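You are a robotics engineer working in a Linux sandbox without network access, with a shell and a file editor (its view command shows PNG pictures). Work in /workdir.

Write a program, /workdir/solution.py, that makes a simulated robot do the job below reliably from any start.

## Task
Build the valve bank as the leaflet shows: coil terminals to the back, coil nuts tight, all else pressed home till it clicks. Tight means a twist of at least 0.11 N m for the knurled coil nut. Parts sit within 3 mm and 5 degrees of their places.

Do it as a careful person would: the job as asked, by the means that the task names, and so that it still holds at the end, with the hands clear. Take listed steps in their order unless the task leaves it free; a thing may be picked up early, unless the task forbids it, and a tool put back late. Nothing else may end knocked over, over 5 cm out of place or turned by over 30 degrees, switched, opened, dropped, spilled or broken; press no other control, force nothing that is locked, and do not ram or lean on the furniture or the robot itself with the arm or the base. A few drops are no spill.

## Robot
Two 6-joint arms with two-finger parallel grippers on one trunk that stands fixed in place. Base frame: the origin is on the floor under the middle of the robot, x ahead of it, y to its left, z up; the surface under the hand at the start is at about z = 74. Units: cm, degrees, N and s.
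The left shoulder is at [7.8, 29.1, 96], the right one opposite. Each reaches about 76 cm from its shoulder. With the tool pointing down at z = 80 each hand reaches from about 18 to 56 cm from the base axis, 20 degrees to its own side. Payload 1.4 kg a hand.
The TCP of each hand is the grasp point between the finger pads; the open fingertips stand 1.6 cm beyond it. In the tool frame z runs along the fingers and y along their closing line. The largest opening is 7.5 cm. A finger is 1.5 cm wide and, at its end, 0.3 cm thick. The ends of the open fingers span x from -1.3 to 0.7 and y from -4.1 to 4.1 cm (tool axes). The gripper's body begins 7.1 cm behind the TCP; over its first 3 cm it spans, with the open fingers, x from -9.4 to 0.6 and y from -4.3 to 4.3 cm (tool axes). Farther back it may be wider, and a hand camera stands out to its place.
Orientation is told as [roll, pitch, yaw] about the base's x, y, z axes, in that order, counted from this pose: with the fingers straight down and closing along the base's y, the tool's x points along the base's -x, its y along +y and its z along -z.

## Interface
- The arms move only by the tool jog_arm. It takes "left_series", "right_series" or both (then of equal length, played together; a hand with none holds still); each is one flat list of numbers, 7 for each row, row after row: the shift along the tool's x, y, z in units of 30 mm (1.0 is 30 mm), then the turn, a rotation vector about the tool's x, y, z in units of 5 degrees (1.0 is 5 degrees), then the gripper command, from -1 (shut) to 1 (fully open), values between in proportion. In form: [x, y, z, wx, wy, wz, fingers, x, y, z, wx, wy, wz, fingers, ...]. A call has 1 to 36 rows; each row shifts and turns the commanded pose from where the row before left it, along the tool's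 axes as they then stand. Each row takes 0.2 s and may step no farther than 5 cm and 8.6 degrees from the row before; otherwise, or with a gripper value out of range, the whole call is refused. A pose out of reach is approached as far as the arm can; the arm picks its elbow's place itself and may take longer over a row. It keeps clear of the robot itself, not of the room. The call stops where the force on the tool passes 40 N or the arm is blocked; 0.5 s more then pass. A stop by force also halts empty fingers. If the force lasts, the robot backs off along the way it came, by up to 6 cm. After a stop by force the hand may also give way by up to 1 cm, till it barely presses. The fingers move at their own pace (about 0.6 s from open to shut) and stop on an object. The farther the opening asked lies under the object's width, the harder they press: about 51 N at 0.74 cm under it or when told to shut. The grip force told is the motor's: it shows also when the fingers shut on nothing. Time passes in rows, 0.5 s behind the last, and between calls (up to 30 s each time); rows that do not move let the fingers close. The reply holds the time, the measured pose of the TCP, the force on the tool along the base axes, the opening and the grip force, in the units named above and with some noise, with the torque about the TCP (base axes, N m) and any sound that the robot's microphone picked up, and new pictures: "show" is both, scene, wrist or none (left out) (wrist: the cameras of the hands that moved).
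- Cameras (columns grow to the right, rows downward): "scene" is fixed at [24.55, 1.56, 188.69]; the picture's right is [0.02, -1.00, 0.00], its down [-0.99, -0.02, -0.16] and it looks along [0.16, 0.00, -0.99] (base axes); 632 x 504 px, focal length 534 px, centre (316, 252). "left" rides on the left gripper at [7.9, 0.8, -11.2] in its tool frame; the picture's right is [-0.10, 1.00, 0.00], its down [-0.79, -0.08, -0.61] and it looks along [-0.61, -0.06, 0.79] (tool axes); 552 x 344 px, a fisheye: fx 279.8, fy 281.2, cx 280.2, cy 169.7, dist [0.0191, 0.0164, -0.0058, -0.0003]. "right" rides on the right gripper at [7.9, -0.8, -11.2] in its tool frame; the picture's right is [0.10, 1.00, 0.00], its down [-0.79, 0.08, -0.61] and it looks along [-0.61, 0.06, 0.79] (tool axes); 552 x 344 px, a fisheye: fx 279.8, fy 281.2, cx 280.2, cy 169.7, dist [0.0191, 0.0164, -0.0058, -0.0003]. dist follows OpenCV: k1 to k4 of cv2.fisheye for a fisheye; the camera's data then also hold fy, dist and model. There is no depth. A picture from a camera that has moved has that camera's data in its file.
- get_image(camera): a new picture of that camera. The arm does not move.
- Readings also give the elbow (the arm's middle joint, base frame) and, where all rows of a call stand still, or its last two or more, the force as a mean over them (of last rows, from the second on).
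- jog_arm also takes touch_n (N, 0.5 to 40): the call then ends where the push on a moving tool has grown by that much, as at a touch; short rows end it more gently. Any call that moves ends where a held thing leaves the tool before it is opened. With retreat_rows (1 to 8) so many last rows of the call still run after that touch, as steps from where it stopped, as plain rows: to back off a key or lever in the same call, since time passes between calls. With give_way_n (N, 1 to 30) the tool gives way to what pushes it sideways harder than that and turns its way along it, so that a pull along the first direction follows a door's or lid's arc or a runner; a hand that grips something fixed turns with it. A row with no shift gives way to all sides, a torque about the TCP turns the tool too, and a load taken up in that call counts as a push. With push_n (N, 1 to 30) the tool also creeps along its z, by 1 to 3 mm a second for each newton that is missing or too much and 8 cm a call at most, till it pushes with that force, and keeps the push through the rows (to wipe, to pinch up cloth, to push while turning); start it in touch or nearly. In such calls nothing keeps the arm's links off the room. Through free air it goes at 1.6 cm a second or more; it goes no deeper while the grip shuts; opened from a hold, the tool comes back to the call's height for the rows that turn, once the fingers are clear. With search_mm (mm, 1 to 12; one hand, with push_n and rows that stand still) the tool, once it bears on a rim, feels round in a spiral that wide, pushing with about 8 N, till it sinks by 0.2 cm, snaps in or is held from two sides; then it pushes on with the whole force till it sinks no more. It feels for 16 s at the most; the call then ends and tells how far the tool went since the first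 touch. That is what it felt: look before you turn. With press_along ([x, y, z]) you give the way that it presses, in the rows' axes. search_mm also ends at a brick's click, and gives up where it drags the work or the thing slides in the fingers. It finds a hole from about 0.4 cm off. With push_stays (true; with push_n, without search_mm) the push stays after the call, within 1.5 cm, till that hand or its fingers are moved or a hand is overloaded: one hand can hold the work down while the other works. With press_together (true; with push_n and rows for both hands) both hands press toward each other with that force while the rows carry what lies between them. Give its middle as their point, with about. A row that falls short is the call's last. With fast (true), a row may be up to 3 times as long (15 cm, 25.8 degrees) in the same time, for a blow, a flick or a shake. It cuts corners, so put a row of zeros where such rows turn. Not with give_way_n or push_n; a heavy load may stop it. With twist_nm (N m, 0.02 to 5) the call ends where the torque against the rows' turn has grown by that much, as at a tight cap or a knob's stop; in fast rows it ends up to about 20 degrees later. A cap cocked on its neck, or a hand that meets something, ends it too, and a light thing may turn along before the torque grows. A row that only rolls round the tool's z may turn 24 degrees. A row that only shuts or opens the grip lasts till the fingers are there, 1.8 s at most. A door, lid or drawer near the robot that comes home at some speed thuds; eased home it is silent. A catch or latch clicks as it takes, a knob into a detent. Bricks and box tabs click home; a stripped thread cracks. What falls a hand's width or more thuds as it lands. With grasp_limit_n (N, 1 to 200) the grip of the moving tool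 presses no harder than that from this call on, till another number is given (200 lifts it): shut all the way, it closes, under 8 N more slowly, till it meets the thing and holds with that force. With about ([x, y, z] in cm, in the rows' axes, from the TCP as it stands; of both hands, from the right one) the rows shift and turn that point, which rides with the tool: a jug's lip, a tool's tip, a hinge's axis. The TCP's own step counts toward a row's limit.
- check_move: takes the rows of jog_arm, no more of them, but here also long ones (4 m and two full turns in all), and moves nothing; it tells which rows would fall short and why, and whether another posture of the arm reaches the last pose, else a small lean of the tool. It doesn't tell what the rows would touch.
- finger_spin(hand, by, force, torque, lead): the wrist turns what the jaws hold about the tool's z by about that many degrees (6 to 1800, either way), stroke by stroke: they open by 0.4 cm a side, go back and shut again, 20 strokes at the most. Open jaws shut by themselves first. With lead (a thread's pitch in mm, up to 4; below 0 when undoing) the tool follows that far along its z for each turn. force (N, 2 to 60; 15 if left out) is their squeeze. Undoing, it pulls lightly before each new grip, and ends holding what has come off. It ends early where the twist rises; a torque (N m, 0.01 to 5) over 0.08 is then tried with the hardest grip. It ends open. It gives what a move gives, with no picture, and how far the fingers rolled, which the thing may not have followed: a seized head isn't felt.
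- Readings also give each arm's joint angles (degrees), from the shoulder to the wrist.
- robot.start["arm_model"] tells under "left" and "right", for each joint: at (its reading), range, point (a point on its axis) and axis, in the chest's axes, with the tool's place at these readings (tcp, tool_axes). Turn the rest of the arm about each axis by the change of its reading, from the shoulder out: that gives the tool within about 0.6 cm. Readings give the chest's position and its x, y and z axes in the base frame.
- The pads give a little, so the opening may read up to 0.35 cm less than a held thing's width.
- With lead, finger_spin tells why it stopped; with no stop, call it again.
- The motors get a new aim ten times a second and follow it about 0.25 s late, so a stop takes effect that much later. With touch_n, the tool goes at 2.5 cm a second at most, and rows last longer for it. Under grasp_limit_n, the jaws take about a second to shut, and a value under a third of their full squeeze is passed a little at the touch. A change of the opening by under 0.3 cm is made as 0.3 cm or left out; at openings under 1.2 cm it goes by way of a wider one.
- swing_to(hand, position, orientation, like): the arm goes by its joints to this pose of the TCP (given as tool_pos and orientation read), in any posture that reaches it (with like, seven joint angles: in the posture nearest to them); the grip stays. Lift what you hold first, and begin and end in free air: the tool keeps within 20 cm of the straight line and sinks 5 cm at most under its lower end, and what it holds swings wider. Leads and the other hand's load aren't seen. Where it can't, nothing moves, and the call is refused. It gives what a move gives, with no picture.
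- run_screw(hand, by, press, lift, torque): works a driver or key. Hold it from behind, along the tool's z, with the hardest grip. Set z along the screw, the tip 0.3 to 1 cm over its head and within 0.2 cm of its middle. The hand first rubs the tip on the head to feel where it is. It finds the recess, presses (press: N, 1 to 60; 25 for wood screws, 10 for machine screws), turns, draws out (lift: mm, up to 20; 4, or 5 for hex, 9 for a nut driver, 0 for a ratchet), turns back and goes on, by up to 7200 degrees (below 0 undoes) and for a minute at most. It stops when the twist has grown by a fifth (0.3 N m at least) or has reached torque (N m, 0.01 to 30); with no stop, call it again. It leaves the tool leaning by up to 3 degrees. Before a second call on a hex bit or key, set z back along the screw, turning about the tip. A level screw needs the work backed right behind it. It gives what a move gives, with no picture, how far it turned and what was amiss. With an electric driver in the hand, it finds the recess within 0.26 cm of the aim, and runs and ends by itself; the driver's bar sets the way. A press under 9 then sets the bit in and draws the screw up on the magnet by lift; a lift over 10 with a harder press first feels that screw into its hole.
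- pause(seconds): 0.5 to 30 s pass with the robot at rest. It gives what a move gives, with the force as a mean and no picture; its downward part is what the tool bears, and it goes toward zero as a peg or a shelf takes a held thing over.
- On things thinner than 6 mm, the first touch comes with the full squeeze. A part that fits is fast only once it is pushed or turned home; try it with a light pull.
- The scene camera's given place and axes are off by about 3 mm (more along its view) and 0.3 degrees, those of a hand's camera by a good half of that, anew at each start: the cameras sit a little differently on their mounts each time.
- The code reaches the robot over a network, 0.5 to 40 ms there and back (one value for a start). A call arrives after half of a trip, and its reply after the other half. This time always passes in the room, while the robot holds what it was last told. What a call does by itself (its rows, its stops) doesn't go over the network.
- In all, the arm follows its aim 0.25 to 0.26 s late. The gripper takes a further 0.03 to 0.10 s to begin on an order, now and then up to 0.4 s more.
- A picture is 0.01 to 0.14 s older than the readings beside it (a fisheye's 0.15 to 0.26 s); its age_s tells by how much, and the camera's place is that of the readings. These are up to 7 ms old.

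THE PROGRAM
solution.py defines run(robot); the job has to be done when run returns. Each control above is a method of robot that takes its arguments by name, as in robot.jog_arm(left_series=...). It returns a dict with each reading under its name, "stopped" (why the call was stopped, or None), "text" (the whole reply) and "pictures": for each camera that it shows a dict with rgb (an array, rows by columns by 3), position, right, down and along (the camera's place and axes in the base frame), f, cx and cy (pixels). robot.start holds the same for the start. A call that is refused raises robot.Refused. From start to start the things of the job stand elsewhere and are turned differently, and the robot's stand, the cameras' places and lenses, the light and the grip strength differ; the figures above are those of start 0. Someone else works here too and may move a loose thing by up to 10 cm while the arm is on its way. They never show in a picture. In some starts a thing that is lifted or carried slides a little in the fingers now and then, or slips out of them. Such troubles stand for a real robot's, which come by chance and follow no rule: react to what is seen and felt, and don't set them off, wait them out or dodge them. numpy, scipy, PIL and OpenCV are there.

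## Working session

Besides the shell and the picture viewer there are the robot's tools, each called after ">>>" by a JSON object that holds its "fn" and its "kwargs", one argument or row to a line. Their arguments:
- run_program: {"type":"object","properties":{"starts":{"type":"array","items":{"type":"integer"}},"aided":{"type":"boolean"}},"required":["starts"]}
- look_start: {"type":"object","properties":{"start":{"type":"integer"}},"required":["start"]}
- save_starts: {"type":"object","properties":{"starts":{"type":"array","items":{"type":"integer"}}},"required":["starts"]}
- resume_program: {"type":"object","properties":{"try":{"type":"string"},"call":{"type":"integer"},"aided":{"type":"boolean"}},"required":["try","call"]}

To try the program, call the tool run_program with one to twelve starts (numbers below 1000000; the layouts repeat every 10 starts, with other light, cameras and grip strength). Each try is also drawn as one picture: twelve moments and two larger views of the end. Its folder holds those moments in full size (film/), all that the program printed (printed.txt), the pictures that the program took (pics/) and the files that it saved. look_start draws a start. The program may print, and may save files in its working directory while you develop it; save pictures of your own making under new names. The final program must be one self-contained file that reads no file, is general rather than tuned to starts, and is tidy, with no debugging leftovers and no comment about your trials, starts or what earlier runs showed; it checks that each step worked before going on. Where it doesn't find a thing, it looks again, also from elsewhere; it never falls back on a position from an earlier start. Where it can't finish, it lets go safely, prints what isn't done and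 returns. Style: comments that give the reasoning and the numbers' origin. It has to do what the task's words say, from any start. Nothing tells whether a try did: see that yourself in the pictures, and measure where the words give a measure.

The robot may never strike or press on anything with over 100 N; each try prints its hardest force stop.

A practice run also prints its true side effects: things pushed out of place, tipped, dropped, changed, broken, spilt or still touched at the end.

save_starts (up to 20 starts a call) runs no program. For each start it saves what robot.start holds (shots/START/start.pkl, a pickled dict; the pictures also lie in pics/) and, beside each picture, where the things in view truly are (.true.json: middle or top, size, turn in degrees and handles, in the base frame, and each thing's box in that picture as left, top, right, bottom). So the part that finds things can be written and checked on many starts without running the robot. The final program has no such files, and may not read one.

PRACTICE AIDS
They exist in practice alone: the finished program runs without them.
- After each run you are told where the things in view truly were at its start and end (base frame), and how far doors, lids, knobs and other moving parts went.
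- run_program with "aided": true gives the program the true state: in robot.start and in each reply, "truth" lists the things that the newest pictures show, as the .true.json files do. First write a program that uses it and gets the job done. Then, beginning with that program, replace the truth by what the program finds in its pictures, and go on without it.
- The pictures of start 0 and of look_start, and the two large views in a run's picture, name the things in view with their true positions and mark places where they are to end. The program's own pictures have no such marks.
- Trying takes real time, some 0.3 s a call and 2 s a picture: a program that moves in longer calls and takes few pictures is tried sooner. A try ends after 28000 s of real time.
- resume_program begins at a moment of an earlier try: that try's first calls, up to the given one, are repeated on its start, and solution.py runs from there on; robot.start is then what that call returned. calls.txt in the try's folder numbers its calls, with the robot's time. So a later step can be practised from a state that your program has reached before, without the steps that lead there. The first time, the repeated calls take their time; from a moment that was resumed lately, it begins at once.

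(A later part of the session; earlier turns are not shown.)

```bash
cd /workdir; cat src/e_arm.py src/f_room.py
```

```text
# ---------------------------------------------------------------- the arms
# Link lengths, from robot.start["arm_model"]: the shoulder is 2 cm off the first joint's axis,
# then come the upper arm, the cranked forearm, the wrist link and the TCP, 4.41 cm off the roll axis.
SHOULDER, UPPER, FORE, WRIST = 2.0, 26.4, np.array([24.5, 6.0]), 7.4
TCP = pose([[0, 0, 1], [0, 1, 0], [-1, 0, 0]], [16.63, 0, -4.41])
DOWN = pose(np.diag([-1.0, 1.0, -1.0]))             # the tool pose that reads [0, 0, 0]
JOINTS = [0, 1, 3, 4, 5, 6]                         # the third of the seven readings is a dummy
# Degrees by which each joint stops short of its aim (friction), and its droop, as the readings show them.
STICK = np.array([0.25, 1.35, 0.95, 0.75, 0.78, 0.82])
DROOP = np.array([0.0, 0.25, 0.2, 0.0, 0.0, 0.0])
# Share of that lag by which a link trails its own motor, as the hand camera shows it; of any more lag, FLEX.
GIVE, FLEX = np.array([0.50, 0.06, 0.05, 0.18, 0.25, 0.52]), 0.08
# A pulse of one row starts to move a wrist joint at this many degrees, and moves it by this share of the rest.
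PULSE_START, PULSE_GAIN = np.array([1.6, 1.25, 1.15]), np.array([0.68, 0.45, 0.45])
SPRING = np.array([80.0, 80, 80, 11, 10, 7])              # N m per radian that the aim leads, from the force readings
PARK = np.array([95.0, -5.0, 105.0, 75.0, 0.0, 0.0])   # pointing sideways, out of the scene camera's way


class Arm:
    """One arm: kinematics, moves that allow for friction, and a running estimate of its true pose.

    Joint angles are kept with the signs of the right arm and with the wrist's 90 degrees taken off.
    """

    def __init__(self, robot, side):
        self.robot, self.side = robot, side
        model, chest = robot.start["arm_model"][side], np.array(robot.start["chest position"])
        mirror = np.sign(model["axis"][0][2])
        self.signs = np.array([mirror, 1, 1, 1, -mirror, mirror])
        self.zero = np.array([0, 0, 0, 0, 90.0, 0])
        self.limits = np.sort((np.array(model["range"])[JOINTS].T - self.zero) * self.signs, axis=0)
        self.base = chest + [model["point"][0][0], model["point"][0][1], model["point"][1][2]]
        self.outward = np.sign(self.base[1])
        self.grip, self.q, self.heard, self.halted = 1.0, None, "", ""
        self.pops = []                                          # where the hand was when a push fit came out
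        self.fits = [] #DEBUG
        self.edges = np.array([-STICK, STICK]) - DROOP          # how far the aim must lead to move a joint either way
        self.pulses = np.array([PULSE_START, PULSE_START])
        # Unknowns of the true pose and their spread: 6 joint offsets, sag of three joints, GIVE's error,
        # the shoulder's place, the camera's mount, and a remainder that holds only near the last look.
        self.spread = np.r_[1.0, 1.0, 1.5, 2.0, 1.5, 3.0, [0.08, 0.15, 0.5], [0.15, 0.04, 0.04, 0.1, 0.15, 0.15],
                            [0.6] * 3, [0.15] * 3, [0.2] * 3, [0.12] * 3, [0.25] * 3]
        self.errors, self.doubt = np.zeros(len(self.spread)), np.diag(self.spread ** 2)
        self.note(robot.start)
        self.aim = self.q.copy()
        self.aim_pose = self.read.copy()
        self.mount = inverse(self.read) @ Picture(robot.start["pictures"][side]).pose

    def frames(self, q):
        """Poses of the six joints and of the TCP."""
        q = np.asarray(q, float)
        out = [shift(self.base) @ spin(EZ, q[..., 0])]
        for link, axis, angle in (((SHOULDER, 0, 0), EY, q[..., 1]), ((0, 0, UPPER), EY, q[..., 2] - 90),
                                  ((FORE[0], 0, FORE[1]), EY, q[..., 3]), ((WRIST, 0, 0), EZ, q[..., 4]),
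                                  ((0, 0, 0), EX, q[..., 5])):
            out.append(out[-1] @ pose(turn(np.multiply.outer(angle, axis)), link))
        return out + [out[-1] @ TCP]

    def forward(self, q):
        return self.frames(q)[-1]

    def jacobian(self, q):
        """cm and degrees at the TCP for each degree of each joint."""
        frames = np.array(self.frames(q))
        axes = frames[np.arange(6), :3, [2, 1, 1, 1, 2, 0]]
        return np.vstack([np.radians(np.cross(axes, frames[6, :3, 3] - frames[:6, :3, 3])).T, axes.T])

    def solve(self, tool):
        """Joint angles (elbow up) for TCP poses; NaN where the arm is too short."""
        hand = tool @ inverse(TCP)
        wrist = hand[..., :3, 3] - self.base
        q1 = np.degrees(np.arctan2(wrist[..., 1], wrist[..., 0]))
        r = turn(np.multiply.outer(-q1, EZ)) @ hand[..., :3, :3]
        pitch = np.arctan2(-r[..., 2, 0], r[..., 0, 0])
        q5 = np.degrees(np.arcsin(np.clip(r[..., 1, 0], -1, 1)))
        q6 = np.degrees(np.arctan2(-r[..., 1, 2], r[..., 1, 1]))
        out = norm(wrist[..., :2]) - SHOULDER - WRIST * np.cos(pitch)
        up = wrist[..., 2] + WRIST * np.sin(pitch)
        fore, crank = norm(FORE), np.arctan2(FORE[0], FORE[1])
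        cosine = (out ** 2 + up ** 2 - UPPER ** 2 - fore ** 2) / (2 * UPPER * fore)
        bend = np.arccos(np.where(np.abs(cosine) < 1, cosine, np.nan))
        q2 = np.degrees(np.arctan2(out, up) - np.arctan2(fore * np.sin(bend), UPPER + fore * np.cos(bend)))
        q3 = np.degrees(bend - crank) + 90
        return np.stack([q1, q2, q3, np.degrees(pitch) - q2 - q3 + 90, q5, q6], axis=-1)

    def room(self, q):
        """Degrees left to the nearest joint limit; the elbow's is where it is nearly straight."""
        low = np.maximum(self.limits[0], [-125, -30, 20, -88, -70, -118])
        high = np.minimum(self.limits[1], [125, 118, 150, 88, 70, 118])
        return np.nan_to_num(np.minimum(q - low, high - q), nan=-99).min(axis=-1)

    # -- the true pose

    def bias(self, q, errors):
        """What the links' angles have beyond the readings; the sag grows with each joint's lever."""
        reach = np.radians(np.cumsum(q[..., 1:4], axis=-1))
        lever = np.stack([9 * np.sin(reach[..., 0]) + 5 * np.sin(reach[..., 1]), 5 * np.sin(reach[..., 1]),
                          np.sin(reach[..., 2])], axis=-1)
        out = np.broadcast_to(errors[:6], q.shape).copy()
        out[..., 1:4] += (errors[6:9] + [0.06, 0.1, 0.5]) * lever
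        return out

    def true_pose(self, q, lag=0.0, errors=None):
        e = self.errors if errors is None else errors
        play = np.clip(lag, -1.4 * STICK, 1.4 * STICK)
        tool = self.forward(q + self.bias(q, e) + (GIVE + e[9:15]) * play + FLEX * (lag - play))
        return pose(turn(e[27:30]) @ tool[..., :3, :3], tool[..., :3, 3] + e[15:18] + e[24:27])

    def lens(self, errors=None):
        """The camera in the tool's frame."""
        return moved(self.mount, (self.errors if errors is None else errors)[18:24])

    @property
    def tool(self):
        return self.true_pose(self.q, self.q - self.aim)

    def joints_for(self, tool):
        """The readings at which the tool truly has this pose."""
        e = self.errors
        links = self.solve(pose(turn(-e[27:30]) @ tool[..., :3, :3], tool[..., :3, 3] - e[15:18] - e[24:27]))
        return links - self.bias(links - self.bias(links, e), e)

    def observe(self, picture, things, others, centre, slack, guess=(0, 0, 0), carried=False, least=0.35):
        """Fits things in a picture, and shares what is amiss between the arm's unknowns and their own slack.

        This is a Kalman update. It gives the fit, whose motion then leads to the things' true poses, or None.
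        """
        tool = self.tool

        def seen(e):
            now = self.true_pose(self.q, self.q - self.aim, e)
            motion = picture.pose @ inverse(now @ self.lens(e)) @ (now @ inverse(tool) if carried else np.eye(4))
            return gap(shift(centre), motion @ shift(centre))

        picture.pose = tool @ self.lens()
        slope = np.array([seen(self.errors + 1e-3 * d) for d in np.eye(len(self.errors))]).T / 1e-3
        doubt = slope @ self.doubt @ slope.T + slack
        reach = np.clip(2.5 * np.sqrt(np.trace(doubt[:3, :3])) * picture.focal[0] / norm(centre - picture.pose[:3, 3]), 5, 44)
        size = max(solid.radius for solid, _ in things)
        fit, ray = None, unit(centre - picture.pose[:3, 3])
        # Distance shows only as size, so a poor fit is tried again from nearer and from farther.
        for depth in (0, -0.9, 0.9):
            if fit is None or fit.share < 0.55:
                again = Fit(picture, things, others, centre, doubt, 7 if np.any(guess) else reach, np.clip(size, 2, 5), guess + depth * ray)
                fit = again if fit is None or again.share > fit.share + 0.08 else fit
        log('      obs',len(things),round(size,1),'reach',round(reach),'share',round(fit.share,2),fit.count,getattr(fit,'step',None)); self.fits.append(fit) #DEBUG
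        if fit.share < least or fit.count < 20:
            return None
        gain = self.doubt @ slope.T @ np.linalg.inv(doubt)
        self.errors = self.errors + gain @ fit.step
        self.doubt = self.doubt - gain @ (doubt - np.linalg.inv(np.linalg.inv(doubt) + fit.weight)) @ gain.T
        before, picture.pose = picture.pose, self.tool @ self.lens()
        fit.motion = picture.pose @ inverse(before) @ fit.motion
        return fit

    def note(self, reply):
        """Takes in a reply's readings."""
        self.reply, side = reply, self.side
        self.width = reply[side + "_grip_width"]
        sounds = " ".join(line for line in reply["text"].splitlines() if line.startswith("heard"))
        self.heard += sounds
        self.pops += [reply[side + "_tool_pos"]] * ("pop" in sounds)
        if extra(reply) and self.q is not None: log('   !!',extra(reply)) #DEBUG
        rotation = Rotation.from_euler("xyz", reply[side + "_orientation"], degrees=True).as_matrix()
        self.read = pose(rotation, reply[side + "_tool_pos"]) @ DOWN
        q = (np.array(reply[side + "_joint angles"])[JOINTS] - self.zero) * self.signs
        # The joints are told to 0.1 degree only; the pose, told to 0.1 mm, refines them.
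        slope, trust = self.jacobian(q), np.diag([9.0, 9, 9, 1, 1, 1])
        q = q + np.linalg.solve(slope.T @ trust @ slope + np.eye(6), slope.T @ trust @ gap(self.forward(q), self.read))
        if self.q is not None:
            # The remainder fades over some 20 degrees of joint travel.
            keep = np.ones(len(self.errors))
            keep[24:] = np.exp(-norm(q - self.q) / 20)
            self.errors = self.errors * keep
            self.doubt = self.doubt * np.outer(keep, keep) + np.diag(self.spread ** 2 * (1 - keep ** 2))
        self.q = q

    # -- moving

    def send(self, aims, grip=None, rest=0, **options):
        """Plays joint aims as rows, then rest rows that stand still."""
        self.grip = self.grip if grip is None else grip
        rows, poses = [], [self.aim_pose]
        for tool in list(self.forward(np.array(aims))) if len(aims) else []:
            step = inverse(poses[-1]) @ tool
            rows.append(np.r_[step[:3, 3] / 3, turn_of(step) / 5, self.grip])
            poses.append(tool)
        rows += [np.r_[np.zeros(6), self.grip]] * rest
        poses += poses[-1:] * rest
        for first in range(0, len(rows), 36):
            series = [round(float(v), 5) for row in rows[first:first + 36] for v in row]
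            self.note(self.robot.jog_arm(**{self.side + "_series": series}, **options))
            text = self.reply["text"]
            self.halted = self.reply["stopped"] or ("short" if "commanded pose is now" in text or "out of reach" in text else "")
            if self.halted or "push_n" in options:
                return self.reset_aim()
            self.aim_pose = poses[min(first + 36, len(rows))]
            self.aim = self.solve(self.aim_pose)

    def reset_aim(self):
        """Sets the commanded pose anew, by a swing to where the tool already is.

        A stop or a push leaves that pose unknown, and over some hundred rows it drifts by millimetres.
        """
        aim = self.forward(self.slack())
        angles = Rotation.from_matrix((aim @ DOWN)[:3, :3]).as_euler("xyz", degrees=True)
        try:
            self.note(self.robot.swing_to(hand=self.side, position=aim[:3, 3].tolist(), orientation=angles.tolist(),
                                          like=self.reply[self.side + "_joint angles"]))
        except self.robot.Refused:
            log('   REFUSED swing') #DEBUG
            aim = self.read if self.halted else self.aim_pose
        self.aim_pose, self.aim = aim, self.solve(aim)

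    def follow(self, path, speed=4.0, push=0.0, **options):
        """Runs through joint postures, leading each joint by its friction. speed is in cm a row, push in N downward."""
        aims, q, lead = [], self.q, np.clip(self.aim - self.q, *self.edges)
        for goal in path:
            probe = self.forward(np.linspace(q, goal, 7))
            length = 6 * max(norm(np.diff(probe[:, :3, 3], axis=0)).max() / speed,
                             norm(turn_of(inverse(probe[:-1]) @ probe[1:])).max() / min(2 * speed, 7.0))
            count = max(1, int(np.ceil(length)))
            # A joint that hardly has to move is left as it is.
            lead = np.where(np.abs(goal - q) > 0.1, self.lead(goal - q), lead)
            aims += list(np.linspace(q, goal, count + 1)[1:] + lead + self.springs(goal, push, np.zeros(3)))
            q, way = goal, goal - q
        self.send(self.paced(aims), **options)
        if not self.halted and not push:
            # The lag scatters from move to move, so the rule follows it only slowly.
            self.edges += 0.12 * (self.aim - self.q - self.edges) * np.array([way < -0.3, way > 0.3])
            self.edges = np.clip(self.edges, *np.array([[-2 * STICK, 0.3 * STICK], [-0.3 * STICK, 2 * STICK]]) - DROOP)

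    def lead(self, way):
        return np.where(way > 0, self.edges[1], self.edges[0])

    def paced(self, aims):
        """The aims within the joints' ranges and split into steps that a row may take."""
        out = [self.aim]
        for aim in np.clip(aims, np.maximum(self.limits[0] + 0.5, [-180, -90, 16, -90, -90, -180]), self.limits[1] - 0.5):
            step = gap(*self.forward(np.array([out[-1], aim])))
            count = int(max(norm(step[:3]) / 4.7, norm(step[3:]) / 8.1)) + 1
            out += list(np.linspace(out[-1], aim, count + 1)[1:])
        return out[1:]

    def line(self, goal, step=1.0):
        """Joint postures along the straight line to a true TCP pose."""
        start = self.true_pose(self.q)
        way = gap(start, goal)
        count = int(max(norm(way[:3]) / step, norm(way[3:]) / (8 * step))) + 1
        path = self.joints_for(np.array([moved(start, way * k / count) for k in range(1, count + 1)]))
        if self.room(path).min() < -3:
            raise Snag("out of reach")
        return path

    def slope_at(self, point, q=None):
        """As jacobian, for a point that rides with the tool."""
        q = self.q if q is None else q
        slope = self.jacobian(q)
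        slope[:3] += np.radians(np.cross(slope[3:].T, self.true_pose(q)[:3, :3] @ point)).T
        return slope

    def springs(self, q, force, point):
        """The lag at which the motors push a point that rides with the tool down with so many N."""
        return np.degrees(-force * np.degrees(self.slope_at(point, q)[2]) / 100 / SPRING) if force else np.zeros(6)

    def slack(self):
        """The aim midway between the friction's edges, at which the aim's own scatter stirs no joint."""
        return self.q + self.edges.mean(axis=0)

    def over(self, goal, point, height):
        """The pose from which the shoulder alone swings a point of the tool down by height cm to the goal."""
        q = self.joints_for(goal)
        if self.room(q) < -3:
            raise Snag("out of reach")
        return self.true_pose(q + np.eye(6)[1] * height / self.slope_at(point, q)[2, 1])

    def raised(self, tool, height):
        """The pose straight above, as the shoulder and the wrist's pitch reach it while the elbow stays as it is."""
        q = self.joints_for(tool)
        if self.room(q) < -3:
            raise Snag("out of reach")
        for _ in range(4):
            q[[1, 3]] += np.linalg.lstsq(self.jacobian(q)[:3, [1, 3]], height / 4 * EZ, rcond=None)[0]
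        return self.true_pose(q)

    def poise(self, goal, point, height, level, within, twist):
        """Stops height cm (give or take level) above a goal, where the shoulder alone swings a point onto its place.

        The big joints stick and jump by millimetres, so the last of the miss is taken out with pulses of the wrist.
        twist is the turn about the vertical, in degrees, that does no harm. Tells whether the hand had to move.
        """
        over = self.over(goal, point, max(height, 0.5))
        trust, runs = np.diag(np.array([within, within, np.inf, 2.0, 2.0, twist]) ** -2.0), 0
        boost = 0.0
        for k in range(12):
            slope = self.slope_at(point)
            miss = gap(self.true_pose(self.q) @ shift(point), goal @ shift(point))
            high, arc = -miss[2] - height, slope[:, 1] / slope[2, 1]
            miss, wrist = miss - arc * miss[2], slope[:, 3:] - np.outer(arc, slope[2, 3:])
            log('      poise',high+height,miss,self.aim-self.q) #DEBUG
            aside = norm(miss[:2]) > within * (1 + k // 4 / 3) or abs(miss[5]) > twist
            if runs < 3 and (abs(high) > 2.5 or norm(miss[:2]) > 0.8 or norm(miss[3:5]) > 3 + runs):
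                runs += 1
                self.follow(self.line(over), 1.0, rest=3)
            elif high < -level or high > level and not aside:
                # Short swings tend to fall short by 1 to 3 mm.
                boost = np.clip(boost * (boost * high > 0) + 0.1 * np.sign(high), -0.5, 0.5)
                self.lower(high + boost, point)
                self.relax()
            elif aside:
                self.pulse(np.linalg.solve(wrist.T @ trust @ wrist + 0.3 * np.eye(3), wrist.T @ trust @ miss))
            else:
                break
            if self.halted:
                raise Snag("the arm was stopped")
        return k > 0

    def pulse(self, step):
        """Moves the wrist joints a little by a brief kick of their aims, and learns how hard a kick each needs."""
        step = np.clip(step, -1.3, 1.3) * (np.abs(step) > 0.06)
        way, before = ((step > 0).astype(int), np.arange(3)), self.q
        kick = np.sign(step) * self.pulses[way] + step / PULSE_GAIN
        self.send(self.paced([self.slack() + np.r_[0, 0, 0, kick], self.slack() + np.r_[0, 0, 0, step]]))
        short = np.sign(step) * (step - (self.q - before)[3:])
        self.pulses[way] = np.clip(self.pulses[way] + 0.55 * short, 0.7, 3.2)
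        log('      pulse',step,self.q-before,self.pulses.ravel()) #DEBUG

    def lower(self, depth, point):
        """Swings down by the shoulder alone; what the tool meets stops it softly, at about 3 N for each cm too many."""
        step = depth / -self.slope_at(point)[2, 1]
        aims = np.tile(self.slack(), (int(abs(depth) / 0.6) + 2, 1))
        aims[:, 1] = self.q[1] + self.lead(step)[1] + np.linspace(0, step, len(aims))
        b=self.q #DEBUG
        self.send(self.paced(aims), rest=1)
        log('      lower',depth,step,self.q-b,self.edges[:,1]) #DEBUG

    def relax(self):
        """Takes all push off, so that nothing jumps when the hand lets go; a loaded arm springs back in stages."""
        for _ in range(3):
            before = self.q
            self.send(self.paced([self.slack()]))
            if np.abs(self.q - before).max() < 0.3:
                break

    def pressing(self, force, point):
        """The aim that pushes a point that rides with the tool down with so many N."""
        lag = self.springs(self.q, force, point)
        return self.q + lag + np.where(np.abs(lag) > 0.2, self.lead(lag), 0)

    def press(self, point, forces):
        """Pushes down harder step by step, till something clicks home or the arm can give no more."""
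        for force in forces:
            if self.clicked() or self.width < 0.3 and self.thing:
                break
            if force <= 24:
                self.send(self.paced([self.pressing(force, point)]), rest=1)
            else:
                # Beyond some 25 N the arm counts itself as blocked, unless it is told to push.
                self.send([], rest=12, push_n=force, press_along=(-self.tool[2, :3]).tolist())
            log('      press',force,carry(self.tool,point),self.reply[self.side+'_ft_force'],self.width,self.heard,self.halted) #DEBUG
            if self.halted and self.thing:
                break

    def clicked(self):
        return "snap" in self.heard or "click" in self.heard

    def open(self, width):
        self.send([], grip=min(width / 3.75 - 1, 1.0), rest=3)

    def shut(self, force=200):
        self.send([], grip=-1.0, rest=3, grasp_limit_n=force)

    def look(self):
        """A picture at rest, with the best estimate of the camera's pose."""
        self.reset_aim()
        self.send([], rest=1, show="wrist")
        pictures = self.reply["pictures"] or self.robot.get_image(camera=self.side)["pictures"]
        # Even at rest, the play in the joints lets the remainder drift a little from look to look.
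        self.doubt[24:, 24:] += np.diag((0.15 * self.spread[24:]) ** 2)
        picture = Picture(pictures[self.side], self.tool @ self.lens())
        self.fits=[]; REC.append(dict(tag=TAG[0],t=self.reply['time'],side=self.side,held=getattr(self,'held',None),pic=small(pictures[self.side]),pose=picture.pose,tool=self.tool,q=self.q,aim=self.aim,width=self.width,truth=self.reply.get('truth'),fits=self.fits,errors=self.errors)); log('    look',len(REC)-1,TAG[0],self.reply['time']) #DEBUG
        return picture


# ---------------------------------------------------------------- the bench
CELL, CORNER, CELLS = 0.2, np.array([-10.0, -110.0]), (550, 1000)      # the height map's grid


def cells(points):
    index = np.clip((points[..., :2] - CORNER) / CELL + 0.5, 0, np.array(CELLS) - 1).astype(int)
    return index[..., 0], index[..., 1]


def height_map(things):
    """The top of the bench and of these things, cell by cell."""
    out = np.full(CELLS, TABLE, np.float32)
    for thing in things:
        rim = cells(carry(thing.pose, thing.kind.solid.points))
        i, j = np.mgrid[rim[0].min():rim[0].max() + 1, rim[1].min():rim[1].max() + 1].reshape(2, -1)
        eyes = np.column_stack([CORNER[0] + i * CELL, CORNER[1] + j * CELL, np.full(len(i), 150.0)])
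        drop = thing.kind.solid.cast(carry(inverse(thing.pose), eyes), np.tile(-thing.pose[2, :3], (len(i), 1)))[0]
        out[i, j] = np.maximum(out[i, j], 150 - drop)
    return out


def widened(heights, margin):
    size = 2 * int(round(margin / CELL)) + 1
    return cv2.dilate(heights, cv2.getStructuringElement(cv2.MORPH_ELLIPSE, (size, size)))


class Thing:
    """Something on the bench, with its best known pose."""

    def __init__(self, kind, place):
        self.kind, self.pose = kind, place

    @property
    def middle(self):
        return carry(self.pose, self.kind.solid.middle)


def shapes(things):
    return [(thing.kind.solid, thing.pose) for thing in things]


class Bench:
    """What lies where. The manifold, as the scene camera first shows it, fixes the frame for both arms."""

    def __init__(self, picture):
        # The bench is 80 by 120 cm, with the manifold near its middle and square to it.
        finder = Finder(picture, [], lambda p: (np.abs(p[..., 0] - 54) < 36) & (np.abs(p[..., 1] + 8) < 50))
        _, match, place = finder.search(MANIFOLD, (50, -8), 20, yaws=np.arange(-15, 16, 3))
        for _ in range(2):
            fit = Fit(picture, [(MANIFOLD.solid, place)], [], place[:3, 3], spread(1, 1, 0.01, 0.01, 0.01, 3), reach=8)
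            place = fit.motion @ place
        if match < 1 or fit.share < 0.5:
            raise Snag("the manifold is not in sight")
        self.manifold = Thing(MANIFOLD, place)
        self.fixed, self.built, self.loose, self.mirages = [self.manifold], [], [], []
        self.floor = height_map(self.fixed)

    def covers(self, points):
        return (np.abs(points[..., 0] - 54) < 36) & (np.abs(points[..., 1] - self.manifold.pose[1, 3]) < 59)

    def things(self, *but):
        return [thing for thing in self.fixed + self.built + self.loose if thing not in but]

    def free_spots(self, thing, count):
        """Well spread spots near the robot, and well inside the bench, where a part can be set down with the most room."""
        free = ndimage.distance_transform_edt(height_map(self.things(thing)) < TABLE + 0.1) * CELL - thing.kind.solid.radius
        across = np.arange(-45, 46.0) + self.manifold.pose[1, 3]
        spots = np.stack(np.meshgrid(np.arange(28, 45.0), across, [TABLE]), axis=-1).reshape(-1, 3)
        room, out = free[cells(spots)], []
        merit = np.where(room > 0.8, np.minimum(room, 5) - np.abs(spots - [36, 0, 0]) @ [0.05, 0.03, 0], -np.inf)
        while len(out) < count and merit.max() > -np.inf:
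            out.append(spots[merit.argmax()])
            merit[norm(spots - out[-1]) < 7] = -np.inf
        return np.array(out)

    def search(self, finder, kind, spot, reach, rests=None):
        """As Finder.search, on the bench and on whatever else near the spot could bear a part."""
        found = []
        for level in np.unique(self.floor[cells(lattice(spot, 1.5, 1.5))].round(1)) if kind is not RACK else [TABLE]:
            score, match, place = finder.search(kind, spot, reach, rests, level=level)
            borne = kind is RACK or abs(self.floor[cells(carry(place, kind.solid.middle))] - level) < 0.2
            found.append((score * (1 if borne else 0.6), match, place))
        return max(found, key=lambda f: f[0])

    def find(self, finder, kind, count, centre, reach):
        """Adds up to so many things of a kind that a picture shows within reach of a spot."""
        spots = finder.seeds(kind, centre, reach)[:5 * count + 2]
        found = [self.search(finder, kind, spot, 1 + kind.solid.radius / 3) for spot in spots]
        for _, match, place in sorted(found, key=lambda f: -f[0]):
            thing = Thing(kind, place)
            taken = [t for t in self.things() + self.mirages if t.kind is kind]
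            if count and match > 0.35 and all(norm(t.middle - thing.middle) > 1.7 for t in taken):
                log('   found',kind.name,thing.middle,round(match,2),np.argmax(-kind.downs@place[2,:3])) #DEBUG
                slack = spread(0.3, 0.3, 0.01, 0.01, 0.01, 4)
                thing.pose = Fit(finder.picture, shapes([thing]), finder.known, thing.middle, slack, 4, 1.5).motion @ place
                (self.fixed if kind is RACK else self.loose).append(thing)
                count -= 1

    def survey(self, picture, wanted):
        """Finds the leaflet, the rack and the wanted kinds anew, big ones first so that they explain their pixels."""
        centre = self.manifold.pose[:3, 3]
        finder = Finder(picture, shapes([self.manifold] + self.built), self.covers)
        leaflet = finder.search(LEAFLET, centre + [28, 0, 0], 16, yaws=np.arange(-12, 13, 3))[2]
        self.fixed, self.loose = [self.manifold, Thing(LEAFLET, leaflet), Thing(PLATFORM, np.eye(4))], []
        for kind in [RACK] + sorted(dict.fromkeys(wanted), key=lambda k: -k.bulk):
            finder.known = shapes(self.things())
            self.floor = height_map([t for t in self.fixed + self.built if t.kind in (MANIFOLD, RACK, PLATE, *VALVES)])
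            self.find(finder, kind, max(wanted.count(kind), 1), centre + [4, 0, 0], 60)
```

```bash
cd /workdir; cat src/g_plan.py
```

```text
# ---------------------------------------------------------------- grips
# Spots on a finger's inner face (tool x, z) that may meet a part, and a price for lying near the edge.
PADS = [(0.2, 1.25, 2.5), (-0.1, 1.1, 1.2), (-0.37, 1.14, 1.5), (-0.35, 0.9, 1.2), (-0.15, 0.6, 0.4), (-0.5, 0.1, 0.0)]
ROUND = np.arange(0.0, 360, 15)


class Grips:
    """The ways to hold a kind of part, as poses of the tool in the part's frame.

    Each family is a closing axis, a width, the points to grip, a price, and whether the part can be fitted so held.
    """

    def __init__(self, *families):
        rows = []
        for axis, width, points, price, fits in families:
            across = unit(np.cross(axis, EZ if abs(axis[2]) < 0.5 else EY))
            for sign, point, (x, z, edge) in itertools.product((1, -1), points, PADS):
                frame = pose(np.column_stack([across, sign * axis, np.cross(across, sign * axis)]), point)
                rows += [(tool, point, width, price + edge, fits) for tool in frame @ spin(EY, np.arange(0.0, 360, 10)) @ shift(-x, 0, -z)]
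        self.tools, self.points, self.widths, self.prices, self.fits = map(np.array, zip(*rows))


def stem_grips(width, heights, length):
    return Grips((EY, width, [(0, 0, z) for z in heights], 0, True), (EZ, length, [(0, 0, length / 2)], 7, False))


VALVE_GRIPS = Grips((EY, 2.2, [(-0.2, 0, 1.8)], 0, True), (EY, 2.2, [(-2.4, 0, 2.0), (2.4, 0, 2.0)], 5, False),
                    (EZ, BODY, [(-1.3, 0, 1.4)], 0, False), (EZ, BODY, [(-2.7, y, 1.4) for y in both(0.3)], 4, False),
                    (EX, 0.78, [(TUBE, 0, 4.3), (TUBE, 0, 5.0)], 1, False),
                    *[(axis, 0.78, [(TUBE, 0, 4.6)], 5, False) for axis in unit(np.array([(1, 1, 0), (1, -1, 0)]))])
GRIPS = {PLATE: Grips((EY, 2.2, [(0, 0, 1.1)], 0, True), (EY, 2.2, [(-2.4, 0, 1.1), (2.4, 0, 1.1)], 5, False),
                      (EZ, 1.78, [(x, 0, 0.9) for x in (-2.4, 0, 2.4)], 2, False)),
         COIL_KIND: Grips((EY, 2.14, [(0, 0, 1.6)], 0, True), (EZ, 2.52, [(0, 0, 1.3)], 2, False)),
         NUT_KIND: Grips((EY, 2.05, [(0, 0, 0.65), (0, 0, 0.85)], 0, True), (EZ, NUT, [(0, 0, 0.6)], 2, False)),
         STOPPER: stem_grips(1.27, [2.05], 2.8), SILENCER: stem_grips(1.78, [3.1], 5.04),
         NIPPLE: stem_grips(1.74, [2.45], 5.02), GAUGE: Grips((EY, 3.9, [(0, 0, 3.25)], 0, True)),
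         **dict.fromkeys(VALVES, VALVE_GRIPS)}


def hand_points():
    """Points round the fingers' rims (x, z, thickness), and on the gripper's body, its motor and the camera."""
    corners = np.array([(0.63, -5.1, 2.3), (0.63, -1.1, 0.67), (0.58, 1.6, 0.3), (-0.8, 1.6, 0.3),
                        (-2.52, -1.1, 0.67), (-4.87, -5.1, 2.3)])
    rim = np.vstack([np.linspace(a, b, int(norm(b - a) / 0.65) + 1, endpoint=False) for a, b in zip(corners, corners[1:])])

    def block(*spans):
        grid = np.stack(np.meshgrid(*[np.linspace(a, b, int((b - a) / 2.3) + 2) for a, b in spans]), axis=-1).reshape(-1, 3)
        return grid[np.isclose(grid[:, :, None], spans).any(axis=(1, 2))]

    camera = carry(shift(7.9, 0, -11.2) @ spin(EY, -37.7), block(both(1.15), both(2.4), (-2.4, 0.7)))
    return rim, np.vstack([block((-9.4, 0.8), both(4.6), (-10, -7.0)), block((-6, 0.6), both(4.3), (-7.0, -5.1)),
                           block((-8.6, -0.2), both(4.2), (-21, -12)), block((2, 6.5), both(1.5), (-13, -11)), camera])


FINGER_RIM, HAND_BODY = hand_points()
SHUT_BODY = HAND_BODY * np.where((HAND_BODY[:, 2:] > -7) * EY, 2.4 / 4.3, 1)     # with the fingers' roots drawn in
WRIST_MOTOR = carry(spin(EZ, ROUND[::3]), [(3.0, 0, 9.0)])[:, 0]      # its end, in the fifth joint's frame


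def finger_points(tools, widths, gaps, swept=True):
    """Points of both fingers, opened by a gap a side; if swept, also where they pass as they shut."""
    x, z, thick = FINGER_RIM.T
    gaps = np.broadcast_to(gaps, widths.shape)[:, None]
    inner = 0 * thick + (0.1 if swept else gaps) + 0 * gaps
    y = widths[:, None] / 2 + np.hstack([inner, (inner + gaps + thick) / 2, gaps + thick])
    y = np.hstack([y, -y])
    return carry(tools, np.stack([np.tile(x, 6) + 0 * y, y, np.tile(z, 6) + 0 * y], axis=-1))


def lowest_tip(tools):
    """Height of the fingers' lowest corner, for level closing lines."""
    return carry(tools, [(0.58, 0, 1.6), (-0.8, 0, 1.6)])[..., 2].min(axis=-1)


def headroom(heights, points):
    return (points[..., 2] - heights[cells(points)]).min(axis=-1)


class Space:
    """Prices for tool poses among some things; the hand comes and goes vertically, so a height map serves.

    lift is how far above each pose the arm has to reach as well.
    """

    def __init__(self, things, support, lift=0.0):
        heights, self.lift = height_map(things), shift(0, 0, lift)
        # What is no higher than the part's support may be touched; the rest needs a margin from above too.
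        self.near = [(widened(heights + 0.6 * m * (heights > support + 0.1), m), price) for m, price in ((0.2, 0), (0.4, 3), (0.8, 1))]
        self.far = [(widened(heights, m) + 0.8 * m, price) for m, price in ((0.8, 0), (1.4, 3), (2.4, 0.7))]

    def price(self, arm, tools, widths, gaps):
        q = arm.joints_for(np.array([tools, self.lift @ tools]))
        room, elbow = arm.room(q).min(axis=0), q[..., 2].min(axis=0)
        # Best are a slight lean toward the camera, which then sees the part well, and joints far from their ends.
        lean = np.degrees(np.arcsin(np.clip(-tools[:, 2, 0], -1, 1)))
        out = np.maximum(1 - room / 15, 0) ** 2 * 4 + ((lean - 10) / 30) ** 2
        # A nearly straight elbow magnifies the friction in the force reading, and under 40 degrees leaves less than 1 cm.
        out = np.where((room > 1) & (elbow > 28), out + np.maximum(60 - elbow, 0) ** 2 / 220 + 0.7 * np.maximum(40 - elbow, 0), np.inf)
        live = np.flatnonzero(out < np.inf)
        for some in np.array_split(live, len(live) // 3000 + 1) if len(live) else []:
            body = np.hstack([carry(tools[some], HAND_BODY if widths.any() else SHUT_BODY), carry(arm.frames(q[0, some])[4], WRIST_MOTOR)])
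            for maps, points in ((self.near, finger_points(tools[some], widths[some], gaps[some])), (self.far, body)):
                where = cells(points)
                for heights, price in maps:
                    out[some] += np.where((points[..., 2] < heights[where]).any(axis=1), price or np.inf, 0)
        return out


def underside(kind, place):
    return carry(place, kind.solid.points)[:, 2].min()


@functools.lru_cache(None)
def usable(kind, up):
    """The grips that come from above, close about level and miss the part, when this way of its frame is up.

    Each comes with a price, which is high if the fingers pass within 0.8 cm over the part.
    """
    grips, up, out = GRIPS[kind], unit(np.array(up, float)), []
    slant = np.abs(grips.tools[:, :3, 1] @ up)
    for g in np.flatnonzero((grips.tools[:, :3, 2] @ up < -0.3) & (slant < (0.3 if kind.round else 0.1))):
        points = np.vstack([finger_points(grips.tools[[g]], grips.widths[[g]], 0.25, False)[0], carry(grips.tools[g], HAND_BODY)])
        points = points[norm(np.cross(points - kind.solid.middle, up)) < kind.solid.radius]
        air = kind.solid.cast(points + 30 * up, np.tile(-up, (len(points), 1)))[0].min() - 30 if len(points) else np.inf
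        if air > 0.3:
            out.append((g, 8 * (air < 0.8)))
    return out


class Options:
    """Every way for either arm to hold a part at any of some poses, with its price.

    skews lean the hand a little more, and tilt and turn it off the part's faces; the shutting fingers then right the part.
    """

    def __init__(self, arms, space, kind, places, gaps=(0.7,), skews=((0, 0, 0),)):
        grips, low, rows = GRIPS[kind], underside(kind, places[0]), []
        pairs = [(k, *way) for k, place in enumerate(places) for way in usable(kind, tuple(place[2, :3].round(2)))]
        k, g, tight = np.array(pairs, int).reshape(-1, 3).T
        square, centre = places[k] @ grips.tools[g], carry(places[k], grips.points[g, None])[:, 0]
        for lean, tilt, yaw in skews:
            about = pose(turn(tilt * unit(np.cross(square[:, :3, 1], EZ)) + yaw * EZ) @ turn(-lean * square[:, :3, 1]), centre)
            tools = about @ shift(-centre) @ square
            some = np.flatnonzero(lowest_tip(tools) > low - 0.02)
            for (a, arm), gap_ in itertools.product(enumerate(arms), gaps):
                wide = np.full(len(some), gap_ + 0.02 * (abs(tilt) + abs(yaw)))
                price = space.price(arm, tools[some], grips.widths[g[some]], wide)
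                price += 3 * (gap_ < 0.5) + 0.25 * (abs(tilt) + abs(yaw)) + 8 * np.abs(square[some, 2, 1]) + tight[some]
                rows += [(a, k[i], g[i], w, p, tools[i], bool(tilt or yaw)) for i, w, p in zip(some, wide, price) if p < np.inf]
        columns = list(zip(*rows)) or [()] * 7
        self.arm, self.place, self.grip = [np.array(c, int) for c in columns[:3]]
        self.gap, self.price, self.tool, self.skewed = [np.array(c) for c in columns[3:]]
        self.places, self.size = places, (len(arms), len(grips.tools))

    def by_grip(self, extra=0.0):
        """The lowest price for each arm and grip."""
        out = np.full(self.size, np.inf)
        np.minimum.at(out, (self.arm, self.grip), self.price + extra)
        return out

    def best(self, arm, grip, extra=0.0):
        return np.argmin(np.where((self.arm == arm) & (self.grip == grip), self.price + extra, np.inf))


def alike(kind, place):
    """The poses that a round part cannot be told apart in."""
    return place @ spin(EZ, ROUND if kind.round else ROUND[:1])


def swept(prices, count):
    """The worst price met from each of the ROUND places on through so many more, clockwise."""
    return np.max([np.roll(prices, k, axis=-1) for k in range(count + 1)], axis=0)


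def pick_options(arms, others, thing, skewed=False):
    skews = list(itertools.product((0, 5), (0, 13, -13), (0, 18, -18))) if skewed else [(0, 0, 0)]
    space = Space(others, underside(thing.kind, thing.pose))
    return Options(arms, space, thing.kind, alike(thing.kind, thing.pose), (0.7, 0.35), skews)


def pick_price(arms, others, thing, skewed=False):
    picks = pick_options(arms, others, thing, skewed)
    return (picks.price + GRIPS[thing.kind].prices[picks.grip]).min(initial=np.inf)


class Plan:
    """The cheapest chain of grips from the bench to a part's seat, setting it down on the way where need be."""

    STEP = 14.0         # the price of one more setting down and picking up

    def __init__(self, bench, arms, thing, step):
        self.bench, self.arms, self.thing = bench, arms, thing
        self.others, self.grips = bench.things(thing), GRIPS[thing.kind]
        seats = alike(thing.kind, step.start)
        ends = Options(arms, Space(self.others, step.support, step.lift), thing.kind, seats, (0.6, 0.35))
        table = np.full(ends.size + (len(seats),), np.inf)
        # Fingertips that reach nearly down to the seat would take the push off the part.
        low = 8 * np.maximum(step.support + 0.5 - lowest_tip(ends.tool.reshape(-1, 4, 4)), 0)
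        np.minimum.at(table, (ends.arm, ends.grip, ends.place), ends.price + low)
        self.finish = swept(table, step.run).min(axis=-1) + np.where(self.grips.fits, 0, np.inf)
        self.stops, self.onward, self.put = None, None, np.full(self.finish.shape, np.inf)

    def add_stops(self):
        """Prices setting the part down, at any free spot, yaw and way up, by what it then takes to finish."""
        kind, now = self.thing.kind, self.thing.pose
        rest = np.argmax(-kind.downs @ now[2, :3])
        rests = sorted({0, rest}) if rest < kind.usual else range(len(kind.rests))
        places, states, risks = [], [], []
        for spot, k in itertools.product(self.bench.free_spots(self.thing, 10 if len(rests) < 3 else 5), rests):
            same = kind.round and abs(kind.rests[k][2, 2]) > 0.99
            states += list(len(places) + np.arange(len(ROUND)) * (not same))
            places += list(shift(spot) @ spin(EZ, ROUND) @ kind.rests[k])
            risks += [0.04 * norm(spot - now[:3, 3]) + 8 * (k >= kind.usual)] * len(ROUND)
        stops = self.stops = Options(self.arms, Space(self.others, TABLE), kind, np.array(places))
        state, risk = np.array(states)[stops.place], np.array(risks)[stops.place]
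        for _ in range(4):
            value = np.full(len(places), np.inf)
            rest_of_way = np.minimum(self.finish, self.put)[stops.arm, stops.grip]
            np.minimum.at(value, state, stops.price + self.grips.prices[stops.grip] + rest_of_way)
            self.onward = value[state] + risk + self.STEP
            self.put = stops.by_grip(self.onward)

    def choose(self, favour, aside, limit):
        """How to pick the part up where it lies now: the options, the best one's index, and whether it goes home.

        With aside it is to be set down in any case. Gives None where no hand can take it for the limit's price.
        """
        for stage in range(aside, 3):
            if stage == 1 and self.stops is None:
                self.add_stops()
            if stage != 1 or aside:
                picks = pick_options(self.arms, self.others, self.thing, skewed=stage == 2)
            if not len(picks.price):
                continue
            home = np.where(picks.skewed | aside, np.inf, self.finish[picks.arm, picks.grip])
            total = picks.price + self.grips.prices[picks.grip] + np.minimum(home, self.put[picks.arm, picks.grip])
            total[picks.price > limit] = np.inf
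            best = np.argmin(total + favour(picks))
            if total[best] < self.STEP + 2 if stage == 0 else picks.price[best] < 9 and total[best] < np.inf:
                break
        if not len(picks.price) or total[best] == np.inf:
            return None
        self.total=total[best] #DEBUG
        return picks, best, home[best] <= self.put[picks.arm[best], picks.grip[best]]
```

```bash
cd /workdir; sed -n 1,270p src/h_hand.py
```

```text
# ---------------------------------------------------------------- the hands
LOOSE = spread(0.3, 0.3, 0.02, 0.2, 0.2, 6)             # how far a part at rest may be from where it is thought
SEATED = spread(0.05, 0.05, 0.04, 1.0, 0.5, 0.7)
EXACT = spread(0.01, 0.01, 0.01, 0.03, 0.03, 0.03)
FINGERTIP = np.array([0.2, 0, 1.6])
PITCH = 0.125                                           # cm that a nut sinks in a turn, as the pictures show


def resting(kind, place, level):
    """The pose at rest on this level that is nearest to a measured one."""
    down = -place[2, :3]
    if kind.round:
        place = place @ spin(EZ, np.degrees(np.arctan2(down[1], down[0])))
    rest = kind.rests[np.argmax(-kind.downs @ place[2, :3])]
    twist = place[:3, :3] @ rest[:3, :3].T
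    yaw = np.degrees(np.arctan2(twist[1, 0] - twist[0, 1], twist[0, 0] + twist[1, 1]))
    return shift(*carry(place, kind.solid.middle)[:2], level) @ spin(EZ, yaw) @ rest


def tip_poses(spot, roll=0):
    """Tool poses, by lean and ROUND yaw, whose fingertips reach down to a spot."""
    tools = spin(EZ, ROUND) @ DOWN @ spin(EY, -np.arange(-20.0, 61 if roll else 51, 5))[:, None] @ spin(EZ, roll) @ shift(-FINGERTIP)
    tools[..., :3, 3] += spot - np.multiply.outer(lowest_tip(tools), EZ)
    return tools


class Hand(Arm):
    """An arm that knows the bench and what it holds."""

    def __init__(self, robot, side):
        super().__init__(robot, side)
        self.bench, self.thing, self.calibrated = None, None, False
        self.held, self.pinch, self.clarity = None, None, 0.0       # the part's pose and gripped point in the tool

    def own_shapes(self):
        """What of the hand and its load can hide things from its camera."""
        load = [(self.thing.kind.solid, self.tool @ self.held)] if self.thing else []
        return [(finger_shape(self.width), self.tool), (RAIL, self.tool)] + load

    def check_load(self):
        if self.thing and self.width < 0.3:
            self.thing = None
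            raise Snag("the part slipped out of the fingers")

    def prices(self, space, tools, width, gap_):
        """Space.price for any array of tool poses."""
        flat = tools.reshape(-1, 4, 4)
        return space.price(self, flat, np.full(len(flat), width), np.full(len(flat), gap_)).reshape(tools.shape[:-2])

    # -- going about

    def route(self, goal, opening, margin):
        """Joint postures up from here, and over and down to a goal posture, as low over the bench as is safe."""
        things = self.bench.things(self.thing) if self.bench else []
        # Whatever someone else may have moved is no higher than a standing valve.
        heights = np.maximum(widened(height_map(things), margin + 0.4) + margin, TABLE + TIP + 0.5)
        points = np.vstack([HAND_BODY, *finger_points(np.eye(4), np.array([self.width, opening or self.width]), 0.0)]
                           + ([carry(self.held, self.thing.kind.solid.points[::5]) + [0, 0, 1]] if self.thing else []))

        def above(q):
            tool = self.true_pose(q)
            ups = shift(np.outer(np.arange(0, 0.99 - min(headroom(heights, carry(tool, points)), 0)), EZ)) @ tool
            column = self.joints_for(ups)[1:]
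            return np.vstack([q, column[np.cumprod(self.room(column) > -2).astype(bool)]])

        up, down = above(self.q), above(goal)[::-1]
        over = np.linspace(up[-1], down[0], int(np.abs(down[0] - up[-1]).max() / 4) + 2)
        # Where the straight way in the joints is too low, the shoulder lifts the whole arm over it.
        lifts = np.arange(0, 70, 1.5)
        low = headroom(heights, carry(self.true_pose(over[:, None] - lifts[:, None] * np.eye(6)[1]), points)) < -0.3
        need = (low * (lifts + 1.5)).max(axis=1)
        over[:, 1] -= np.minimum(np.maximum.accumulate(need), np.maximum.accumulate(need[::-1])[::-1])
        return np.vstack([up[2::2], over[:1]]), np.vstack([over[1:], down[1::2], goal])

    def travel(self, goal, opening=None, margin=1.6):
        """Goes to a tool pose or posture. Friction alone can trip the force stop, so a stop is tried again."""
        goal = goal if goal.ndim == 1 else self.joints_for(goal)
        if self.room(goal) < -5:
            raise Snag("out of reach")
        for tries in range(3):
            up, onward = self.route(goal, opening, margin + tries)
            self.follow(up, 2.0 / (1 + tries))
            if not self.halted:
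                self.follow(onward, 3.5 / (1 + tries), grip=None if opening is None else opening / 3.75 - 1)
            self.check_load()
            if not self.halted:
                return
        raise Snag("the arm was stopped on its way")

    def hover(self, tool, height, opening):
        """Goes so high above a tool pose, or as much higher as the opened fingers need to be clear of everything."""
        points = finger_points(shift(0, 0, height) @ tool, np.array([opening]), 0.0)[0]
        short = -headroom(widened(height_map(self.bench.things()), 0.8) + 0.5, points)
        self.travel(self.raised(tool, height + max(short, 0)), opening)

    def rise(self, height):
        self.follow(self.line(self.raised(self.true_pose(self.q), height)), 1.5 if height > 0 else 0.8, rest=2 * (height < 0))

    def park(self):
        goal = PARK * [self.outward, 1, 1, 1, 1, 1]
        if np.abs(self.q - goal).max() > 6:
            self.travel(goal, margin=3.0)

    def view(self, centre, height, yaw, lean):
        """A picture of a spot from above, turned by yaw from the way that the arm reaches out."""
        facing = np.degrees(np.arctan2(*(centre - self.base)[1::-1]))
        tool = shift(centre + height * EZ) @ spin(EZ, facing + yaw) @ shift(-8, 0, 0) @ DOWN @ spin(EY, -lean)
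        nearer = shift(np.outer(np.arange(25.0), unit((self.base - centre) * [1, 1, 0]))) @ tool
        self.travel(nearer[np.argmax(self.room(self.solve(nearer)) > 8)], 7.5, 3.0)
        return self.look()

    def calibrate(self):
        """Looks at its own fingers and at the manifold from three sides, which fixes most of the arm's unknowns."""
        for height, yaw, lean in ((14, 0, 10), (12, 45, 25), (12, -45, 20)):
            picture = self.view(self.bench.manifold.pose[:3, 3] + [0, 8 * self.outward, 0], height, yaw, lean)
            self.observe(picture, self.own_shapes()[:1], self.own_shapes()[1:], self.tool[:3, 3], 9 * EXACT, carried=True)
            self.calibrated |= self.see_bank(picture)
        if not self.calibrated:
            raise Snag("the hand camera does not find the manifold")

    # -- looking

    def others(self, *but):
        return shapes(self.bench.things(self.thing, *but)) + self.own_shapes()

    def see_bank(self, picture):
        manifold = self.bench.manifold
        # The fit turns about the piece of the manifold that is nearest to the hand.
        centre = carry(manifold.pose, [0, np.clip(carry(inverse(manifold.pose), self.tool[:3, 3])[1], -15, 15), DECK])
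        return self.observe(picture, shapes([manifold]), self.others(manifold), centre, EXACT, least=0.45) is not None

    def see_seat(self, picture, step):
        """The motion from where a step's seat should be to where the picture shows it, or None."""
        seen, hosts = self.see_bank(picture), [host.thing for host in step.hosts]
        fit = hosts and self.observe(picture, shapes(hosts), self.others(*hosts), hosts[0].pose[:3, 3], SEATED)
        return fit.motion if fit else np.eye(4) if seen else None

    def see_fitted(self, picture, step):
        """How far a part lies off its seat (cm and degrees), or None if it is not there."""
        motion = self.see_seat(picture, step)
        if motion is None:
            return None
        best = 0.38, None
        for high in np.arange(0, min(step.depth, 1.3) + 0.1, 0.4):
            place = motion @ shift(0, 0, high) @ step.seat
            fit = Fit(picture, [(step.kind.solid, place)], self.others(step.thing), place[:3, 3], spread(0.07, 0.07, 0.2, 2, 2, 3), 4, 2)
            if fit.share > best[0] and fit.count > 20:
                best = fit.share, gap(motion @ step.seat if step.hosts else step.seat, fit.motion @ place)
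                log('      fitted',step.name,high,fit.share,fit.count,best[1]); self.fits.append(fit) #DEBUG
        return best[1]

    def see_loose(self, picture, thing, reach):
        """Finds a part anew within reach of where it was; tells whether it is there."""
        kind, others = thing.kind, self.others(thing)
        level, starts = underside(kind, thing.pose), [(thing.pose, np.zeros(3), 0.45 if reach else 0.33)]
        place = Finder(picture, others, self.bench.covers).identify(kind, thing.middle, reach, level) if reach else None
        if place is not None:
            guess = (carry(place, kind.solid.middle) - thing.middle) * [1, 1, 0]
            log('      find',kind.name,guess,np.argmax(-kind.downs@place[2,:3])) #DEBUG
            # A part that lies about where it was thought serves as a landmark for the arm.
            found = (shift(-guess) @ place, guess, 0.38) if norm(guess) < 1.2 else (place, guess * 1e-6, 0.38)
            # Seen from low down, colours may mislead; then the outline is sought where the part was.
            starts.insert(0, found)
        for place, guess, least in starts:
            fit = self.observe(picture, [(kind.solid, place)], others, carry(place, kind.solid.middle), LOOSE, guess, least=least)
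            if fit is not None:
                thing.pose = resting(kind, fit.motion @ place, level)
                return True
        return False

    def sight(self, picture, thing):
        """As see_loose within 2 cm, with the manifold as a landmark if it is near."""
        if norm(thing.middle - self.bench.manifold.middle) < 25:
            self.see_bank(picture)
        return self.see_loose(picture, thing, 2.0)

    def see_held(self, picture, slack, slides=(0.0, 0.6, 1.2, 1.8, -0.5)):
        """Measures how the part lies in the fingers, also if it has slid or swung; slack is in the bench's axes."""
        self.check_load()
        solid, place, centre = self.thing.kind.solid, self.tool @ self.held, carry(self.tool, self.pinch)
        others = self.others()[:-1]
        # The pads leave it free only to slide along them and to turn about the closing line.
        pads = np.linalg.inv(spread(9, 0.04, 9, 0.5, 20, 0.5 if self.width > 1 else 5, axes=self.tool))
        down, best = unit(np.cross(self.tool[:3, 1], np.cross(self.tool[:3, 1], EZ))), (0.0, None, 0.0)
        for swing, slide in itertools.product((0, 12, -12, 25, -25), slides):
            start = pose(turn(swing * self.tool[:3, 1]), centre + slide * down) @ shift(-centre) @ place
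            doubt = slack + (spread(0.15, 0.15, 0.3, 4, 4, 4) if swing or slide else 0)
            fit = Fit(picture, [(solid, start)], others, centre, np.linalg.inv(np.linalg.inv(doubt) + pads), 8, 2)
            # A change has to match clearly better than no change.
            merit = fit.share * fit.count / (fit.count + 20) - 0.08 * bool(swing or slide) - 0.005 * abs(swing)
            if merit > best[0]:
                best = merit, fit.motion @ start, fit.share
                log('      held',swing,slide,round(fit.share,2),fit.count,gap(place,best[1])); self.fits.append(fit) #DEBUG
            if best[2] > 0.85 * self.clarity:
                break
        if best[2] > 0.3:
            self.held, self.clarity = inverse(self.tool) @ best[1], max(best[2], 0.5)
        return best[2] > 0.3

    # -- picking up and setting down

    def grasp(self, thing, tool, point, width, gap_):
        """From above the part: goes down round a point of it, looks once more, shuts, and measures the hold."""
        level, offset = underside(thing.kind, thing.pose), inverse(thing.pose) @ tool
        pinch, before = carry(inverse(tool), point), thing.middle
        self.open(width + 2 * gap_)
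        self.follow(self.line(self.raised(tool, 3.0)), 2.0)
        if not self.see_loose(self.look(), thing, 0):
            raise Snag("the part is not where it was")
        goal = shift(thing.middle - before) @ tool
        self.poise(self.raised(goal, 3.0), pinch, 0, 0.6, 0.3 * gap_ + 0.05, 3)
        self.rise(goal[2, 3] + 0.5 - self.tool[2, 3])
        # Where the fingertips come close to the bench, they go on till they touch it, which tells the height best.
        air = finger_points(goal, np.array([width]), gap_, False)[..., 2].min() - level
        touched = air < 0.3
        self.poise(goal, pinch, *((0.5, 0.45) if touched else (0, 0.2)), 0.14, 3)
        if touched:
            self.lower(self.tool[2, 3] - goal[2, 3] + air + 0.8, pinch)
            self.relax()
        low = finger_points(self.tool, np.array([self.width]), 0.0, False)[..., 2].min()
        log('      touch',touched,air,low-level) #DEBUG
        miss = gap(goal, self.tool)
        if miss[2] > 0.6 or norm(miss[:2]) > 0.7:
            log('    landed',miss) #DEBUG
            raise Snag("a finger has landed on something")
        self.shut()
        log('    grasp',thing.kind.name,'width',self.width,width,self.reply[self.side+'_finger_force'],gap(self.tool,goal)) #DEBUG
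        # The pads give 0.15 cm at most; the next size of any part is a fifth more or less.
        if not width - 0.3 < self.width < 1.15 * width:
            self.open(max(self.width, width) + 2 * gap_)
            raise Snag("the fingers missed the part")
        held = inverse(shift(0, 0, level - low if touched and low - level < 0.5 else 0) @ self.tool) @ thing.pose
        # Shutting squares the part to the pads and centres it between them.
        centre, closing = carry(held @ inverse(thing.pose), point + thing.middle - before), (held @ offset)[:3, 1]
        self.thing, self.pinch, self.clarity = thing, centre * [1, 0, 1], 0.5
        self.held = pose(turn(np.degrees(np.cross(closing, EY))), self.pinch) @ shift(-centre) @ held
        self.see_held(self.look(), spread(0.3, 0.3, 0.04 if touched else 0.15, 1.5, 1.5, 5), [0.0])

    def let_go(self, gap_):
        self.relax()
        self.open(self.width + 0.1 + 2 * gap_)
        self.thing = None

    def set_down(self, place, tool, gap_):
        """Puts the part on a place, with the hand about at this tool pose."""
        thing = self.thing
        if thing.kind.round:
            roll = inverse(place) @ tool @ self.held
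            place = place @ spin(EZ, np.degrees(np.arctan2(roll[1, 0] - roll[0, 1], roll[0, 0] + roll[1, 1])))
        self.travel(self.raised(place @ inverse(self.held), 2.5))
        self.see_held(self.look(), spread(0.08, 0.08, 0.3, 3, 3, 3))
        goal = place @ inverse(self.held)
        self.poise(goal, self.pinch, 0.8, 0.6, 0.4, 4)
        self.lower(self.tool[2, 3] - goal[2, 3] + 1.0, self.pinch)
        self.check_load()
        thing.pose = resting(thing.kind, self.tool @ self.held, TABLE)
        self.let_go(gap_)

    def put_away(self):
        """Sets the part down at a free spot, however it lies in the fingers."""
        kind, others = self.thing.kind, self.bench.things(self.thing)
        rests = np.vstack([alike(kind, rest) for rest in kind.rests])
        spots = shift(self.bench.free_spots(self.thing, 6))
        places = spots[:, None, None] @ spin(EZ, ROUND)[:, None] @ rests
        tools = places @ inverse(self.held)
        # Fingertips that stand out below the part leave it a little way to fall.
        fall = np.maximum(TABLE + 0.1 + np.abs(tools[..., 2, 1]) * (self.width / 2 + 1) - lowest_tip(tools), 0)
        tools[..., 2, 3] += fall
```

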